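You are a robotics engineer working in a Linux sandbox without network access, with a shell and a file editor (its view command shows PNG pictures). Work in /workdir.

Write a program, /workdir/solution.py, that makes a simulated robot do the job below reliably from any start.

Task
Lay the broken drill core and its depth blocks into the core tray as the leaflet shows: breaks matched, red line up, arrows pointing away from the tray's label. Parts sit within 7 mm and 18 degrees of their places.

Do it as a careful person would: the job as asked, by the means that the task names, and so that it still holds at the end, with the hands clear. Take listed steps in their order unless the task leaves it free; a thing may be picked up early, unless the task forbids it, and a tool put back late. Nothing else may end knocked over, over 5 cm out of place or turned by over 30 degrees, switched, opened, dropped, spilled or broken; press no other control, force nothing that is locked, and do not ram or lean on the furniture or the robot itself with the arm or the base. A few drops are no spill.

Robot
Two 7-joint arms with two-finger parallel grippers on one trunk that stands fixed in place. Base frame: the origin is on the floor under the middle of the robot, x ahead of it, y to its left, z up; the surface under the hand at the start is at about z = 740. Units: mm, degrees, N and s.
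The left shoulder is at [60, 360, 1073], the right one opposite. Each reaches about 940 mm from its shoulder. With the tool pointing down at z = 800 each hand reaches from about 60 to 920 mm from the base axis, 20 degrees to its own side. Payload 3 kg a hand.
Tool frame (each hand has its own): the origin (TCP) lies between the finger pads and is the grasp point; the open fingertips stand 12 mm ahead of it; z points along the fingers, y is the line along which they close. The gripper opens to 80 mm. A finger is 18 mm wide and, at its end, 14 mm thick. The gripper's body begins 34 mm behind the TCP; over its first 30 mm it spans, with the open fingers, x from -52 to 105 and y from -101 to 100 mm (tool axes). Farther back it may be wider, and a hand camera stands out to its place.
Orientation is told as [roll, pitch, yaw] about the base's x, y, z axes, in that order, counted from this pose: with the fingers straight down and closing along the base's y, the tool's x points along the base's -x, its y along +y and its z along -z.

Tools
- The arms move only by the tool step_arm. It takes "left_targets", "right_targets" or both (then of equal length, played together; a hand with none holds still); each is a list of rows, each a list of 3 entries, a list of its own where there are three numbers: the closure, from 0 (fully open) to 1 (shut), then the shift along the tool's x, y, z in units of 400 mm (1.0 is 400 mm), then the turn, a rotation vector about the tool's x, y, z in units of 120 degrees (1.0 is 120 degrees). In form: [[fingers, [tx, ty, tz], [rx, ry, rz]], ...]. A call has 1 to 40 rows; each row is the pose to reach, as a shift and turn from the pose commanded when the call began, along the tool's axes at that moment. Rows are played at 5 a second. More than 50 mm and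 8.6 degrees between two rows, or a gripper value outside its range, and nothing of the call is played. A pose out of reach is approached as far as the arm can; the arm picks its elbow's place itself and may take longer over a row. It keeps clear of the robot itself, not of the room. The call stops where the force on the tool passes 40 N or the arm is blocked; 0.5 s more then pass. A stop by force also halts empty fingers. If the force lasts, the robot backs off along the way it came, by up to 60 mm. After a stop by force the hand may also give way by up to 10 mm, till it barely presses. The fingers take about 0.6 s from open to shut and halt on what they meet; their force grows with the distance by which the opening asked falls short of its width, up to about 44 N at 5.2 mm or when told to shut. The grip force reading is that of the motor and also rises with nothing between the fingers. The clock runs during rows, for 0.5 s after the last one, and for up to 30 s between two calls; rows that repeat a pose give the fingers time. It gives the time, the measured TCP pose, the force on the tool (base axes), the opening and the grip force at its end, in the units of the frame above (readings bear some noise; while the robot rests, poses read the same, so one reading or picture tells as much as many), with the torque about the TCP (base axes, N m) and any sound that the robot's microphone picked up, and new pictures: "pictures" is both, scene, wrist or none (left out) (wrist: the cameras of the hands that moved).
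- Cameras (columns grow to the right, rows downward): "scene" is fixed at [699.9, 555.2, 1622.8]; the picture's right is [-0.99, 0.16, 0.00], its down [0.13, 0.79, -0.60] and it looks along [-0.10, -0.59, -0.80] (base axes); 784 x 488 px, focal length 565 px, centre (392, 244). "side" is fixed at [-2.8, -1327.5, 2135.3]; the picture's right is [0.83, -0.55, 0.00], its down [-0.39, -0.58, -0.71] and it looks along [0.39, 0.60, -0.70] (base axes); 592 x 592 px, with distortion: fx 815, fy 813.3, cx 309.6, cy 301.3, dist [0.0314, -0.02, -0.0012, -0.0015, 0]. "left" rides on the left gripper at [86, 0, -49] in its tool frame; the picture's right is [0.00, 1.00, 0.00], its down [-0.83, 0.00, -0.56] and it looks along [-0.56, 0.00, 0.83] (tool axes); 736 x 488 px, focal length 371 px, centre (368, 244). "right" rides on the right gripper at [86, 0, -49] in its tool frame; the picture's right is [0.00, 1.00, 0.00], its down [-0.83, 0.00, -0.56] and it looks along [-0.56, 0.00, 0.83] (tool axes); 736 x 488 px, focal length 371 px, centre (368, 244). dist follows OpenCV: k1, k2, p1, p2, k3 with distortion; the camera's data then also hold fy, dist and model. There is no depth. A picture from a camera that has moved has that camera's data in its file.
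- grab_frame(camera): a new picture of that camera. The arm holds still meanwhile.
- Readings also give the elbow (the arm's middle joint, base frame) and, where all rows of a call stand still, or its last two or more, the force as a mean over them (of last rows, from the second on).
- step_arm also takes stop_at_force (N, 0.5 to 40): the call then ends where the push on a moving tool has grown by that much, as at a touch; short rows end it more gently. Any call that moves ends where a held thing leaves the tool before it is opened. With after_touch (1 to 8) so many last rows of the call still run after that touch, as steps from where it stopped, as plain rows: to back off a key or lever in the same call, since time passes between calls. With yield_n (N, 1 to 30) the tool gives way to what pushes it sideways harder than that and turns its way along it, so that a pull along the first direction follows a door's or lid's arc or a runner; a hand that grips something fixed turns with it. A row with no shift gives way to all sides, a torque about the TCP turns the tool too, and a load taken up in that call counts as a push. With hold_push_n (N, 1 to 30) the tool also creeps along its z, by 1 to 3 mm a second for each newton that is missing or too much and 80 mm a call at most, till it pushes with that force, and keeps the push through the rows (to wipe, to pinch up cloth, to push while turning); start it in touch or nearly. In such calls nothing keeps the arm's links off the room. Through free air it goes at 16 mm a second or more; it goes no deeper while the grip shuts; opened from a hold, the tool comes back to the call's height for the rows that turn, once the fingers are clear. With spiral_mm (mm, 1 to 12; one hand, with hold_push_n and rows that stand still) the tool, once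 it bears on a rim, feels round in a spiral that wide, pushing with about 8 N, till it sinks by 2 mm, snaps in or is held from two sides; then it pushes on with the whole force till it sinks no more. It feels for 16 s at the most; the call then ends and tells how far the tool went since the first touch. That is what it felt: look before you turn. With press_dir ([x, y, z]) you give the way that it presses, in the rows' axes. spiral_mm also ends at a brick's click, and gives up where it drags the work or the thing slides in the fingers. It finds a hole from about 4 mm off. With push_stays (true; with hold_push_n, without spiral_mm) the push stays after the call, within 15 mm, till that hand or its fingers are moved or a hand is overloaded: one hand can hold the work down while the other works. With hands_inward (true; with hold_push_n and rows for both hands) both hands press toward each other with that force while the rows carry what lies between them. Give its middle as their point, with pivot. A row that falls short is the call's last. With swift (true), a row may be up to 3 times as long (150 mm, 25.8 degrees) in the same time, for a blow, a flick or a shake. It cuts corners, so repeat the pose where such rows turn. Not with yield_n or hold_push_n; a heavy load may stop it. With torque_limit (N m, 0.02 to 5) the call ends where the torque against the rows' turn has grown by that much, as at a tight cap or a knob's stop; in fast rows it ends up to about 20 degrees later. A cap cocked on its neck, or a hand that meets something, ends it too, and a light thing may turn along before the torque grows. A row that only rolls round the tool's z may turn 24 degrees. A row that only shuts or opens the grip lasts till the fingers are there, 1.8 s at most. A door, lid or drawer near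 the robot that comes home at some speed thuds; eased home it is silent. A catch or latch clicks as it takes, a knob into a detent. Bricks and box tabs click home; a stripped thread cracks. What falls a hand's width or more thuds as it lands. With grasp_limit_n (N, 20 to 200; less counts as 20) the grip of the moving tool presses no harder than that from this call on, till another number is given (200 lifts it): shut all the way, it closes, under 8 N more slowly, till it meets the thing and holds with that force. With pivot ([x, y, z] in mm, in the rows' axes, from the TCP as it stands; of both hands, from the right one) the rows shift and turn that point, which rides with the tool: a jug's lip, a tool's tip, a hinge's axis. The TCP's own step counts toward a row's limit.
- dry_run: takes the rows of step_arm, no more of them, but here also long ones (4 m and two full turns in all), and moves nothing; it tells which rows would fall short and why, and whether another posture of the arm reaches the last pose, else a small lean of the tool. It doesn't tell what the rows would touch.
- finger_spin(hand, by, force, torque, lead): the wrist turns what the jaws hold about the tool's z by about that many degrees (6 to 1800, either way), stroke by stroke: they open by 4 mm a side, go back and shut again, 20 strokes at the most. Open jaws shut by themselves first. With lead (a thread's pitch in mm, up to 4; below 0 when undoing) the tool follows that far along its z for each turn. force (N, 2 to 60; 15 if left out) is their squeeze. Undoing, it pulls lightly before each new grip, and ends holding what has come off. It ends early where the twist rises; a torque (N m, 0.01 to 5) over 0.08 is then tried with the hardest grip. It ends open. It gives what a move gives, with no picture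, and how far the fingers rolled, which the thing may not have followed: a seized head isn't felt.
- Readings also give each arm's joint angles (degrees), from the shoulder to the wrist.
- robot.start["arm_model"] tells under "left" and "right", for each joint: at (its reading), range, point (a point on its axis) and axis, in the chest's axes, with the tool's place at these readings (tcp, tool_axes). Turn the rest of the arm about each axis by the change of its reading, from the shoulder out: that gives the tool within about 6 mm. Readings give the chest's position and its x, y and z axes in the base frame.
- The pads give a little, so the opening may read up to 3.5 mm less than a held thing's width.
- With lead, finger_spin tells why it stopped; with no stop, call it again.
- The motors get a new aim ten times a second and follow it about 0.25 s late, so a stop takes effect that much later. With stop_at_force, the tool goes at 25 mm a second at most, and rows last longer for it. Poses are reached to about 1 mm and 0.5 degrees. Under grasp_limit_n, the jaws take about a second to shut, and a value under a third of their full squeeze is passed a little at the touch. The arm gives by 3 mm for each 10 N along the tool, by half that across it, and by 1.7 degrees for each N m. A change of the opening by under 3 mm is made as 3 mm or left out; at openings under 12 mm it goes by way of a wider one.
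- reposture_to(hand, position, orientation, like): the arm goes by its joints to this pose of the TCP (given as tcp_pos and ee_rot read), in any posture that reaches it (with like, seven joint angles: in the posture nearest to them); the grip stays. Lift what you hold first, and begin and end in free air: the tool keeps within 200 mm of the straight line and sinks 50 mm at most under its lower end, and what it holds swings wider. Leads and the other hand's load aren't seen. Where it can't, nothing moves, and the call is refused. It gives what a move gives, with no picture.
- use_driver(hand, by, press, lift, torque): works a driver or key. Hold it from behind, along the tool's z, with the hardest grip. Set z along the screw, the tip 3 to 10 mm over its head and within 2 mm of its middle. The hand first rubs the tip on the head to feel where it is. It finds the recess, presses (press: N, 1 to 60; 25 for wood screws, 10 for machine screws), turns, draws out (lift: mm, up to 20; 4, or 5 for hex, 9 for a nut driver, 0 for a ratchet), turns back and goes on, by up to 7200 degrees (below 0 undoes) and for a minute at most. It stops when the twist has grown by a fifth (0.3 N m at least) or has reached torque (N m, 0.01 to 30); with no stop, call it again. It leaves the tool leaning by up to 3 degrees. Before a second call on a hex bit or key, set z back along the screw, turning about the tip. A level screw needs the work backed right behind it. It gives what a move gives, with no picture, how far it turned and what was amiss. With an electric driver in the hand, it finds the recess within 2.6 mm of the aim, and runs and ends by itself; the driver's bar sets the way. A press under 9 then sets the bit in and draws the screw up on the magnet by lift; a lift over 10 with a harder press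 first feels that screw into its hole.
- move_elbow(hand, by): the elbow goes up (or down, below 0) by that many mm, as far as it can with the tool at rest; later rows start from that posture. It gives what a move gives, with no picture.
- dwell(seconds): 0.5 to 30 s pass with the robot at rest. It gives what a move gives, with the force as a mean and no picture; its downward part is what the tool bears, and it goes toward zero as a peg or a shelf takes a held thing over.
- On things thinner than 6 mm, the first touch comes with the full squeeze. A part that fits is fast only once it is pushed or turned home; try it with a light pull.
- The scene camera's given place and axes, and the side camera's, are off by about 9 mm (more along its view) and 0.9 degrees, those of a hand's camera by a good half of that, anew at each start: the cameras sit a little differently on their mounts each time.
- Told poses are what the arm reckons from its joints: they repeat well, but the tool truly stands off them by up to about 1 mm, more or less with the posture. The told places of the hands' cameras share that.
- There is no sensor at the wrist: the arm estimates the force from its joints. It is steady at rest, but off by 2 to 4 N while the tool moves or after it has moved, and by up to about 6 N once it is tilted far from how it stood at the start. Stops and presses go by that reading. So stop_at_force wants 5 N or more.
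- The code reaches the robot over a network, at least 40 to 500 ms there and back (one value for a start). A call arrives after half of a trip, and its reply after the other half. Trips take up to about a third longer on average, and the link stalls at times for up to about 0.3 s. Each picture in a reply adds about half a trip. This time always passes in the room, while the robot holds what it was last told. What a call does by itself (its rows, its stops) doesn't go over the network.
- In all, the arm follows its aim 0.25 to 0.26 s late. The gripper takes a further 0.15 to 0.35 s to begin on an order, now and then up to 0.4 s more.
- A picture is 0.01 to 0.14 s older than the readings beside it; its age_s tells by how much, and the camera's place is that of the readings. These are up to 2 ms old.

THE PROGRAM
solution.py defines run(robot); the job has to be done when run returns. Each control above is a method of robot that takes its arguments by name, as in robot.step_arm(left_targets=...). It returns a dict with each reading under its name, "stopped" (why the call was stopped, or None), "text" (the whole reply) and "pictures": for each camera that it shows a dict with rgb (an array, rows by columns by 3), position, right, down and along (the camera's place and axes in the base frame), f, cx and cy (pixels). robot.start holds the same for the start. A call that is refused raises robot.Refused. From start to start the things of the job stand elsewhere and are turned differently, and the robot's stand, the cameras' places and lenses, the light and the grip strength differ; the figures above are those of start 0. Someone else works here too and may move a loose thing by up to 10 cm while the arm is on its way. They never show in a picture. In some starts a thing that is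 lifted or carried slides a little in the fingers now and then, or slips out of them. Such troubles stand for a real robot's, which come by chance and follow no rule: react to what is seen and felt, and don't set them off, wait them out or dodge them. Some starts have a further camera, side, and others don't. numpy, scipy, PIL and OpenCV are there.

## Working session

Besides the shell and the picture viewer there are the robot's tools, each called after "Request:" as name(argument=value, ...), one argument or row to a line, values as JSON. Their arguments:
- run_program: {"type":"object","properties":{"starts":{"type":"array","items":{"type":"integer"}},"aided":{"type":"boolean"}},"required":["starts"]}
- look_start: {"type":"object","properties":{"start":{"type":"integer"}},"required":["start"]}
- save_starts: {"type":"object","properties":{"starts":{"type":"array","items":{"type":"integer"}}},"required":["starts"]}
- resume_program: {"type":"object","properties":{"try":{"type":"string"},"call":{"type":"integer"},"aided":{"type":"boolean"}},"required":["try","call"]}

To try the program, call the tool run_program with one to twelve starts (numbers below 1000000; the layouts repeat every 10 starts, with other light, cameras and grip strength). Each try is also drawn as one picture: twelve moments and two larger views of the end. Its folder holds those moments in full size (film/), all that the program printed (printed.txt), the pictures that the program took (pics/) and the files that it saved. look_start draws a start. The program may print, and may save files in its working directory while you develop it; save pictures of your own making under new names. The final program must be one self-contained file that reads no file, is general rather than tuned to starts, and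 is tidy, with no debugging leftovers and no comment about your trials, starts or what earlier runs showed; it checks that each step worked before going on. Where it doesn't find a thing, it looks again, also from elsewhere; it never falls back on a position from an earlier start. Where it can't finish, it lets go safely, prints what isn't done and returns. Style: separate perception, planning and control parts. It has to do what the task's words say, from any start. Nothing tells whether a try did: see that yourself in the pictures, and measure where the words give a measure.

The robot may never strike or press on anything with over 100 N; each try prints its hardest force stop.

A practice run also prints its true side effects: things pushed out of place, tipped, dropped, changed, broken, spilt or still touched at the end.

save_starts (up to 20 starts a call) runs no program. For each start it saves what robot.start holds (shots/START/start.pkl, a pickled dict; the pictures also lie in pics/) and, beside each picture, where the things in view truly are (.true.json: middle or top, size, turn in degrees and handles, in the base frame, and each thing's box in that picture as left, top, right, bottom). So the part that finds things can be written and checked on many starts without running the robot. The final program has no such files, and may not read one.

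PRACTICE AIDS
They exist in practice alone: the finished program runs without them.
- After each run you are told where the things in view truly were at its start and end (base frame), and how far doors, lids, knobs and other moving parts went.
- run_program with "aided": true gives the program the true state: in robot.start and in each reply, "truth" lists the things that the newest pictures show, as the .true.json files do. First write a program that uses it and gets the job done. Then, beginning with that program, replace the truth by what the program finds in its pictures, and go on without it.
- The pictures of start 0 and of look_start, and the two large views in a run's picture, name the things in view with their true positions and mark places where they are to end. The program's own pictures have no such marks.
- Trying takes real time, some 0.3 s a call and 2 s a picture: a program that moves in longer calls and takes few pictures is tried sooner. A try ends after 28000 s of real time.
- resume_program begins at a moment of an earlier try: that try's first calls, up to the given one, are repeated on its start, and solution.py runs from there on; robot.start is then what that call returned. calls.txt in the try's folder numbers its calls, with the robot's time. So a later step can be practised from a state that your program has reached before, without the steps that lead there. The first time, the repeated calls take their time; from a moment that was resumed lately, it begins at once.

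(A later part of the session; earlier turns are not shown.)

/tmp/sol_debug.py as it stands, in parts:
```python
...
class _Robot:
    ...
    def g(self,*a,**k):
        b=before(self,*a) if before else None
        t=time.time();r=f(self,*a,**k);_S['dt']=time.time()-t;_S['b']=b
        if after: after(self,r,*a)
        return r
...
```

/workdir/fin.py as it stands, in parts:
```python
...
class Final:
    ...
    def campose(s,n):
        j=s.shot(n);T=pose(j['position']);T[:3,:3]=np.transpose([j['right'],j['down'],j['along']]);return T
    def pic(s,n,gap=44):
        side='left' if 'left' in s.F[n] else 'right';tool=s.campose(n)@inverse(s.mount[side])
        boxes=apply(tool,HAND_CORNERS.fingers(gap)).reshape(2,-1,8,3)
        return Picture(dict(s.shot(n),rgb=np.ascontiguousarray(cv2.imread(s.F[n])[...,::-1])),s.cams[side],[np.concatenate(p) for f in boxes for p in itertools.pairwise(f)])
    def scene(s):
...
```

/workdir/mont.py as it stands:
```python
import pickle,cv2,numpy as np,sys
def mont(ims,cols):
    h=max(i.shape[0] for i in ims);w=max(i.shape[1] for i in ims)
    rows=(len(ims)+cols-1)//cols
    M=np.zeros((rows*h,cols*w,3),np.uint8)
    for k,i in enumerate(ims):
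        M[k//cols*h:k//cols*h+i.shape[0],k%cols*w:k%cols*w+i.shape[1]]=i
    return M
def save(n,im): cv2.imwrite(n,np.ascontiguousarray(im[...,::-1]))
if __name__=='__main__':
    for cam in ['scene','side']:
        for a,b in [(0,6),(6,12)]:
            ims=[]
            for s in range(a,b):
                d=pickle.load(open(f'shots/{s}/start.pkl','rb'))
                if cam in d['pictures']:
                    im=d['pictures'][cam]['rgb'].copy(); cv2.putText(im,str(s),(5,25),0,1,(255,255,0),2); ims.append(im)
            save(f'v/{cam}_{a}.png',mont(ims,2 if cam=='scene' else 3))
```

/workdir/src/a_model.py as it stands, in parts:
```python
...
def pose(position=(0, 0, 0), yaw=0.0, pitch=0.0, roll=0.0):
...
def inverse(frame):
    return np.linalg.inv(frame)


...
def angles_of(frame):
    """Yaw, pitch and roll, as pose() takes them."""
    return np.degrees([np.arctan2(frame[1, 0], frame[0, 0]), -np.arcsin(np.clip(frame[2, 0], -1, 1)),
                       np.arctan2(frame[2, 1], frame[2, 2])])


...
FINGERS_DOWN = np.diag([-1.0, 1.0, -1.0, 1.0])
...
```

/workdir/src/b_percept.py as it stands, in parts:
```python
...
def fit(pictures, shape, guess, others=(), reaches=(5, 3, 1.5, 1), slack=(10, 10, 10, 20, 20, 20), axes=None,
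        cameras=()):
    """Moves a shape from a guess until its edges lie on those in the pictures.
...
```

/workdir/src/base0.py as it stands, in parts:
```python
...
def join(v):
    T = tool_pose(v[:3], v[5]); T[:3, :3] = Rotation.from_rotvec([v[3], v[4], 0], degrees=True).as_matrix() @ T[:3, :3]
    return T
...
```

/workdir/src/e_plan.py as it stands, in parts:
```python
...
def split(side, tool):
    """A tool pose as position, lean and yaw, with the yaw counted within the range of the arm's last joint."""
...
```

View /workdir/v/a.png

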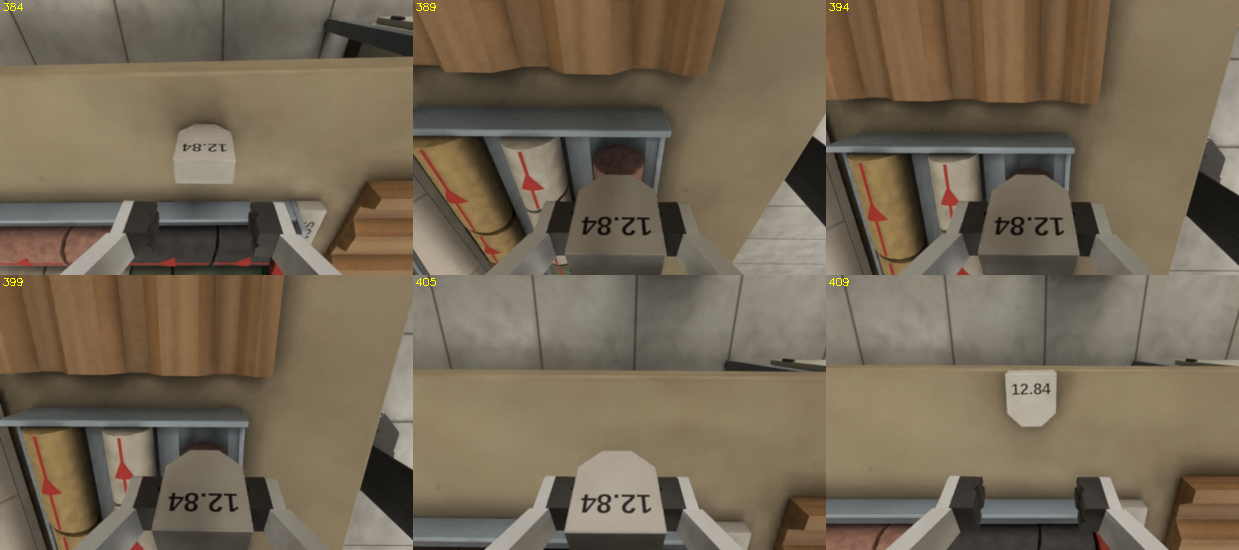

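```bash
cd /workdir && sed -n 140,247p src/b_percept.py; cat > t96.py <<'EOF'
from fin import *
F=Final('065_start120');S=F.scene();p=S.parts[15]
def tool(n):
    side='left' if 'left' in F.F[n] else 'right';return F.campose(n)@inverse(F.mount[side])
for n,g0 in ((389,0),(394,-16),(405,-16),(480,0)):
  T=tool(n);pic=F.pic(n,35.6);grasp=pose((0,0,6),180,g0)@FINGERS_DOWN;out=[]
  for z,x,pitch in [(0,0,0),*itertools.product((4,13,22),(0,-10,10),(0,-15,15))]:
    f=fit([pic],p.shape,T@pose((x,0,z),0,pitch)@inverse(grasp),slack=(4,.4,4,1,8,1),axes=T);g=inverse(f.pose)@T
    if f.score>.3: out.append('(%d %d %d) %.2f p%.0f'%(z,x,pitch,f.score,angles_of(g@FINGERS_DOWN)[1]))
  print(n,out)
EOF
python t96.py
```

```text
NO_FIT, score_of = Fit(None, 0.0, 0), operator.attrgetter("score")
RAY_STEPS = np.r_[-40:-5:6, -3, -1.5, 1.5, 3, 5:30:3, 30:110:6]


def find_edges(picture, shape, frame, others, reach):
    """For each visible point on the shape's edges, the likeliest edge within reach pixels of it."""
    eye = local(frame, picture.eye)
    rows = np.concatenate([shape.edges(eye), shape.mark_edges])
    painted = np.arange(len(rows)) >= len(rows) - len(shape.mark_edges)
    keep = picture.shows(apply(frame, rows[:, 0])) & ~(painted & (unit(eye - rows[:, 0])[:, 2] < 0.2))
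    rows, painted = rows[keep], painted[keep]
    rays = rows[:, None, 0] + unit(eye - rows[:, 0])[:, None] * RAY_STEPS[:, None]
    inside = shape.distance(rays, 1.0) < -0.15
    crease = inside[:, RAY_STEPS < 0].any(axis=1)
    keep = ~inside[:, RAY_STEPS > 0].any(axis=1)
    ahead = apply(frame, rays[:, RAY_STEPS > 0])
    for other in others:
        keep &= other.distance(ahead, 1.0).min(axis=1) > 0.1
    if keep.sum() < 5:
        return None
    rows, painted, crease = rows[keep], painted[keep, None], crease[keep, None]

    pixels = picture.project(apply(frame, rows[:, 0]))
    along, outward = (picture.project(apply(frame, rows[:, 0] + 0.2 * rows[:, i])) - pixels for i in (1, 2))
    along = unit(along)
    normals = along[:, ::-1] * [1, -1]
    normals *= np.where(dot(normals, outward) < 0, -1, 1)[:, None]
    offsets = np.arange(-round(reach) - 3, round(reach) + 3.1, 0.5)
    lines = pixels[:, None] + normals[:, None] * offsets[:, None]
    strips = np.stack([lines + step * along[:, None] for step in (-1.5, 0, 1.5)])
    colours, body, red, shown = (sample(image, strips).mean(axis=0) for image in (
        picture.colours(), picture.body(shape), picture.share("red"), picture.open))

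    before, after = slice(1, -11), slice(11, -1)
    expected = np.where(painted, (0.15 + red[:, 3:-9]) * (1 - red[:, after]),
                        np.where(crease, (0.1 + body[:, before]) * body[:, after],
                                 (0.1 + body[:, before]) * (1 - 0.75 * body[:, after])))
    step = colours[:, 8:-4] - colours[:, 4:-8]
    strength = np.where(painted, np.maximum(-step[..., 0], 0), norm(step))
    if len(shape.mark_edges):
        strength *= np.where(crease & ~painted, 1 - np.maximum(red[:, 3:-9], red[:, 9:-3]), 1)
    offsets = offsets[6:-6]
    merit = expected * np.tanh(strength / 0.2) * np.exp(-0.5 * (offsets / reach) ** 2)
    merit *= (np.minimum(shown[:, before], shown[:, after]) > 0.99) & (strength > 0.04)
    peaks = (strength[:, 1:-1] >= strength[:, :-2]) & (strength[:, 1:-1] > strength[:, 2:])
    merit = merit[:, 1:-1] * peaks
    best = merit.argmax(axis=1) + 1
    low, top, high = (strength[np.arange(len(best)), best + i] for i in (-1, 0, 1))
    found = offsets[best] + np.clip(0.25 * (high - low) / np.maximum(2 * top - low - high, 1e-6), -0.25, 0.25)
    return Edges(rows[:, 0], normals, pixels + normals * found[:, None], np.minimum(3 * merit.max(axis=1), 1))


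def edge_errors(picture, frame, edges):
    """The edges' errors in pixels, and how they grow with a step of the shape and of the camera's mount."""
    points = apply(frame, edges.points)
    errors = dot(picture.project(points) - edges.targets, edges.normals)
    seen = local(picture.pose, points)
    slope = np.column_stack([edges.normals, -dot(edges.normals, seen[:, :2]) / seen[:, 2]])
    slope *= picture.focal / seen[:, 2:]
    in_base = slope @ picture.pose[:3, :3].T
    return (errors, np.hstack([in_base, np.radians(np.cross(points - frame[:3, 3], in_base))]),
            -np.hstack([slope, np.radians(np.cross(seen, slope))]))


def fit(pictures, shape, guess, others=(), reaches=(5, 3, 1.5, 1), slack=(10, 10, 10, 20, 20, 20), axes=None,
        cameras=()):
    """Moves a shape from a guess until its edges lie on those in the pictures.

    reaches are the search widths of the rounds in mm. slack is how far the guess may be off, along and
    about its own axes or the given ones. The mounts of the given cameras are adjusted along with the shape.
    """
    frame, score, count = guess, 0.0, 0
    others = [other for other in others if other.distance(guess[None, :3, 3], 200)[0] < norm(shape.high) + 110]
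    own_axes = np.kron(np.eye(2), (guess if axes is None else axes)[:3, :3].T) / np.array(slack)[:, None]
    for reach in reaches:
        found = []
        for picture in pictures:
            pixels = max(2.0, reach * picture.focal / norm(picture.eye - frame[:3, 3]))
            edges = find_edges(picture, shape, frame, others, pixels)
            if edges:
                found.append((picture, edges, pixels))
        if not found:
            return Fit(guess, 0.0, 0)
        for tolerance in (1.0, 0.5, 0.3):
            matrix = np.zeros((6 + 6 * len(cameras),) * 2)
            vector = np.zeros(len(matrix))
            matrix[:6, :6] = own_axes.T @ own_axes
            vector[:6] = matrix[:6, :6] @ np.r_[(frame - guess)[:3, 3], turn_of(frame @ inverse(guess))]
            for i, camera in enumerate(cameras):
                span, firmness = slice(6 + 6 * i, 12 + 6 * i), 1 / np.square([5, 5, 8, 0.6, 0.6, 0.6])
                matrix[span, span] = np.diag(firmness)
                vector[span] = firmness * np.r_[camera.mount[:3, 3], turn_of(camera.mount)]
            hits = []
            for picture, edges, pixels in found:
                errors, by_shape, by_mount = edge_errors(picture, frame, edges)
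                slopes = np.hstack([by_shape] + [by_mount * (camera is picture.camera) for camera in cameras])
                weights = 0.3 * edges.weights / (1 + (errors / (tolerance * pixels)) ** 2) ** 2
                matrix += slopes.T @ (weights[:, None] * slopes)
                vector += slopes.T @ (weights * errors)
                hits.append(edges.weights * (np.abs(errors) < 0.6 * pixels))
            change = -np.linalg.solve(matrix, vector).reshape(-1, 2, 3)
            frame = moved(frame, *change[0])
            for camera, step in zip(cameras, change[1:]):
                camera.mount = camera.mount @ moved(pose(), *step)
            for picture in pictures if cameras else ():
                picture.locate()
            score, count = np.concatenate(hits).mean(), sum(map(len, hits))
    return Fit(frame, score, count)
389 ['(0 0 0) 0.96 p1', '(4 0 0) 0.55 p9', '(4 0 -15) 0.51 p12', '(4 0 15) 0.61 p-27', '(4 -10 0) 0.58 p-5', '(4 10 0) 0.40 p4', '(4 10 -15) 0.40 p8', '(4 10 15) 0.40 p-8', '(13 0 0) 0.46 p11', '(13 0 -15) 0.73 p18', '(13 -10 0) 0.46 p1', '(13 -10 -15) 0.70 p16', '(13 -10 15) 0.37 p-6']
394 ['(0 0 0) 0.57 p-3', '(4 0 0) 0.64 p-27', '(4 0 -15) 0.44 p10', '(4 0 15) 0.62 p-6', '(4 -10 -15) 0.59 p-6', '(4 10 0) 0.38 p-9', '(4 10 -15) 0.45 p5', '(4 10 15) 0.34 p-33', '(13 -10 0) 0.39 p-18', '(13 -10 -15) 0.50 p1', '(13 -10 15) 0.66 p-27', '(13 10 0) 0.37 p-19', '(13 10 15) 0.38 p-24', '(22 0 15) 0.38 p-35']
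405 ['(0 0 0) 0.37 p-10', '(4 0 0) 0.62 p-26', '(4 0 -15) 0.54 p1', '(4 0 15) 0.62 p-26', '(4 -10 0) 0.38 p-12', '(4 -10 -15) 0.72 p-7', '(4 -10 15) 0.39 p-31', '(4 10 -15) 0.35 p7', '(13 -10 0) 0.46 p0', '(13 -10 -15) 0.55 p1', '(13 -10 15) 0.65 p-26', '(22 0 0) 0.36 p-34', '(22 0 15) 0.33 p-34']
480 ['(0 0 0) 0.86 p1', '(4 0 0) 0.53 p11', '(4 0 -15) 0.53 p19', '(4 0 15) 0.59 p-26', '(4 -10 0) 0.55 p-6', '(4 -10 15) 0.51 p-7', '(4 10 0) 0.41 p4', '(4 10 -15) 0.41 p9', '(4 10 15) 0.40 p-8', '(13 -10 0) 0.60 p8', '(13 -10 -15) 0.70 p16', '(13 -10 15) 0.35 p-12', '(22 -10 -15) 0.32 p26']
```

```bash
cd /workdir && grep -l measure_grasp t*.py; sed -n 1,40p dev.py | cut -c1-220; cat runs/*/log.txt | grep " hold " | python -c "
import sys,re,numpy as np
V=np.array([[float(x) for x in re.findall(r'-?\d+\.?\d*',l.split('hold')[1])[:6]] for l in sys.stdin])
print(len(V));B=V[(np.abs(V[:,:3]).max(1)>3)|(np.abs(V[:,3:]).max(1)>6)];print(len(B));np.set_printoptions(precision=0,suppress=True,linewidth=200);print(' '.join(str(b.astype(int).tolist()).replace(' ','') for b in B[:70]))"
```

```text
t82.py
t83.py
t95.py
import os
os.environ['OMP_NUM_THREADS']='1';os.environ['OPENBLAS_NUM_THREADS']='1'
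import glob,pickle,re,time,sys
from mont import mont,save
for f in sorted(glob.glob('/workdir/src/[a-z]_*.py')): exec(compile(open(f).read(),f,'exec'))
np.set_printoptions(precision=2,suppress=True,linewidth=170)
TR={0:(715,-259),1:(765,-59),2:(715,-109),3:(765,-159),4:(715,-109),5:(715,-259),6:(715,-159),7:(715,-159),8:(715,-59),9:(715,-59)}
def toolof(o,side):
    r,p,y=o[side+'_ee_rot'];return pose(o[side+'_tcp_pos'],y,p,r)@np.diag([-1.,1,-1,1])
def fingers(gap):
    out=[]
    for s in(1,-1):
        out.append(np.array([(x,s*(gap/2+y),z) for x in(-9.5,9.5) for y,z in((0,12.5),(14,12.5),(0,-7),(16,-7))]))
        out.append(np.array([(x,s*(gap/2+y),z) for x in(-11,11) for y,z in((9,-6),(17,-6),(14,-34),(28,-30))]))
    return out
def picof(o,cams,side=None):
    side=side or o['side'];T=toolof(o,side)
    return Picture(o['pictures'][side],cams[side],[apply(T,c) for c in fingers(o[side+'_finger_gap'])])
def draw(p,items,im=None,others=(),g=1.3,s=1):
    if im is None: im=cv2.resize(np.clip(p.rgb*g,0,255).astype(np.uint8),None,fx=s,fy=s,interpolation=cv2.INTER_CUBIC)
    for sh,T in items:
        e=find_edges(p,sh,T,[o for o in others if o.pose is not T],3)
        if e is None: continue
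        for a,w in zip(p.project(apply(T,e.points)),e.weights):
            u,v=((a+.5)*s-.5).round().astype(int);im[max(v,0):v+min(s,2),max(u,0):u+min(s,2)]=(0,255,0) if w>.5 else (255,0,255)
    return im
def load(f):
    d=pickle.load(open(f,'rb'));l,r,T=pickle.load(open(f.replace('out.pkl','cal.pkl'),'rb'))
    cams={k:Camera() for k in('left','right')};cams['left'].__dict__.update(l);cams['right'].__dict__.update(r)
    P=[picof(o,cams) for o in d['out'] if o['tag']!='finger']
    return P,T,TRUTH(int(re.search(r'start(\d+)',f)[1])),cams
def TRUTH(s):
    import json
    T={}
    for st in (s%10,s%10+10):
        for f in sorted(glob.glob(f'/workdir/shots/{st}/pics/*.true.json')):
            for t in json.load(open(f))['things']: T.setdefault(t['name'],t)
    return T
SETS=[f.replace('cal.pkl','out.pkl') for f in sorted(glob.glob('/workdir/runs/00[56]_*/cal.pkl'))]
SH={n:s for _,r in LEAFLET for n,_,s in r}
1803
85
[0,0,0,-2,-16,0] [0,0,0,-1,-10,1] [0,0,0,-1,-6,0] [-8,0,1,-2,-14,0] [3,0,-2,-6,-7,5] [-5,0,4,-2,-17,5] [6,0,1,1,-9,-1] [1,0,0,-1,-10,0] [1,0,1,0,-7,0] [-1,0,-4,0,0,0] [-3,0,2,0,-6,0] [3,0,-3,0,9,0] [1,0,5,0,2,0] [-1,0,5,0,-2,0] [3,0,-2,0,-2,0] [3,0,-3,0,-2,0] [2,0,-3,0,-2,-1] [3,0,-2,0,-1,0] [3,0,-3,0,-1,-1] [3,0,-3,0,-2,1] [1,0,-3,0,1,0] [-3,0,-3,0,1,0] [1,0,-3,0,0,0] [0,0,-3,0,0,0] [0,0,3,-1,0,-1] [0,-1,-4,0,0,10] [-4,0,-3,-2,15,0] [-4,0,-6,-2,17,0] [0,0,-4,0,0,3] [0,0,-3,0,0,0] [-1,0,-4,0,0,0] [0,0,-2,1,-7,-2] [1,-3,-1,-6,0,-13] [-5,0,0,0,1,-1] [4,-1,0,0,1,2] [0,1,0,-8,0,0] [1,0,-6,-1,0,-1] [0,-2,-1,0,-1,8] [3,0,-2,0,5,0] [5,0,-3,0,10,0] [-1,0,0,-3,2,-8] [1,0,-4,-3,21,-8] [0,0,1,1,24,0] [0,0,1,0,19,1] [0,0,0,0,11,-1] [0,-1,-1,0,0,6] [3,0,0,0,21,-3] [-5,0,0,0,2,0] [-4,2,1,-2,0,-4] [1,0,2,0,-7,0] [-8,0,-8,0,-3,0] [-3,0,0,0,0,1] [0,0,-3,0,0,0] [1,0,-5,0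,0,0] [0,0,-4,0,-1,0] [0,-1,-7,0,0,0] [0,1,-4,0,0,3] [0,0,-3,0,-1,-3] [0,-1,-4,0,0,0] [0,0,-4,0,0,0] [0,0,-4,0,-1,0] [0,0,-3,0,0,-4] [0,0,-3,0,0,-1] [-3,0,-3,0,-3,3] [0,0,-3,0,0,3] [0,2,-3,0,2,0] [0,0,-4,0,0,0] [0,0,-4,0,0,0] [-1,0,-6,0,0,0] [-1,0,3,-2,-17,3]
```

```bash
cd /workdir && ls && wc -l src/*.py && cmp solution.py final_v3.py && grep -n "def measure_grasp" -A75 src/d_scene.py && cat t96.py
```

```text
base31.txt
colstat.py
colstat2.py
colstat3.py
dev.py
e.py
e1.py
e10.py
e11.py
e12.py
e13.py
e14.py
e15.py
e16.py
e17.py
e18.py
e19.py
e2.py
e20.py
e21.py
e22.py
e23.py
e24.py
e25.py
e26.py
e3.py
e4.py
e5.py
e6.py
e7.py
e8.py
e9.py
ed.py
ends.py
evc.py
evm.py
fin.py
final_v1.py
final_v2.py
final_v3.py
fit_tray.py
fv.py
kin.py
lg.sh
lib0.py
mk.sh
mkres.py
mkresf.py
mont.py
new31.txt
o0.txt
o1.txt
o2.txt
pics
pv.py
runs
shots
sim.py
solution.py
src
src_bak1
src_bak10
src_bak11
src_bak12
src_bak2
src_bak3
src_bak4
src_bak5
src_bak6
src_bak7
src_bak8
src_bak9
start0
t1.py
t10.py
t11.py
t12.py
t13.py
t14.py
t15.py
t16.py
t17.py
t18.py
t19.py
t2.py
t20.py
t21.py
t22.py
t23.py
t24.py
t25.py
t26.py
t27.py
t28.py
t29.py
t3.py
t30.py
t31.py
t32.py
t33.py
t34.py
t35.py
t36.py
t37.py
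t38.py
t39.py
t4.py
t40.py
t41.py
t42.py
t43.py
t44.py
t45.py
t46.py
t47.py
t48.py
t5.py
t50.py
t51.py
t52.py
t53.py
t54.py
t55.py
t56.py
t57.py
t58.py
t59.py
t6.py
t60.py
t61.py
t62.py
t63.py
t64.py
t65.py
t66.py
t67.py
t68.py
t69.py
t7.py
t70.py
t71.py
t72.py
t73.py
t74.py
t75.py
t76.py
t77.py
t78.py
t79.py
t8.py
t80.py
t81.py
t82.py
t83.py
t84.py
t85.py
t86.py
t87.py
t88.py
t89.py
t9.py
t90.py
t91.py
t92.py
t93.py
t94.py
t95.py
t96.py
th.py
v
   371 src/a_model.py
   247 src/b_percept.py
    57 src/base0.py
   266 src/c_find.py
    16 src/chaos.py
    27 src/collect.py
   275 src/d_scene.py
    79 src/debug.py
    18 src/dragtest.py
   512 src/e_plan.py
   409 src/f_control.py
    23 src/hooktest.py
     3 src/laidonly.py
     5 src/only.py
    22 src/raketest.py
    12 src/redo.py
    19 src/restore.py
     9 src/surv.py
     9 src/surv3.py
    32 src/test1.py
    13 src/test2.py
    23 src/test3.py
    11 src/wtest.py
  2458 total
266:    def measure_grasp(self, picture, part, tool, grasp):
267-        """The tool's pose in the frame of the part that it holds, as the picture shows it."""
268-        slack = (4, 0.4, 4, 6 if isinstance(part.shape, Core) else 1, 8, 1)
269-        best = Fit(tool @ inverse(grasp), self.FAIR, 0)
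270-        for z, x, pitch in [(0, 0, 0), *itertools.product((4, 13, 22), (0, -10, 10), (0, -15, 15))]:
271-            guess = tool @ pose((x, 0, z), 0, pitch) @ inverse(grasp)
272-            best = max(best, fit([picture], part.shape, guess, slack=slack, axes=tool), key=score_of)
273-            if best.score > 0.7:
274-                break
275-        return inverse(best.pose) @ tool
from fin import *
F=Final('065_start120');S=F.scene();p=S.parts[15]
def tool(n):
    side='left' if 'left' in F.F[n] else 'right';return F.campose(n)@inverse(F.mount[side])
for n,g0 in ((389,0),(394,-16),(405,-16),(480,0)):
  T=tool(n);pic=F.pic(n,35.6);grasp=pose((0,0,6),180,g0)@FINGERS_DOWN;out=[]
  for z,x,pitch in [(0,0,0),*itertools.product((4,13,22),(0,-10,10),(0,-15,15))]:
    f=fit([pic],p.shape,T@pose((x,0,z),0,pitch)@inverse(grasp),slack=(4,.4,4,1,8,1),axes=T);g=inverse(f.pose)@T
    if f.score>.3: out.append('(%d %d %d) %.2f p%.0f'%(z,x,pitch,f.score,angles_of(g@FINGERS_DOWN)[1]))
  print(n,out)
```

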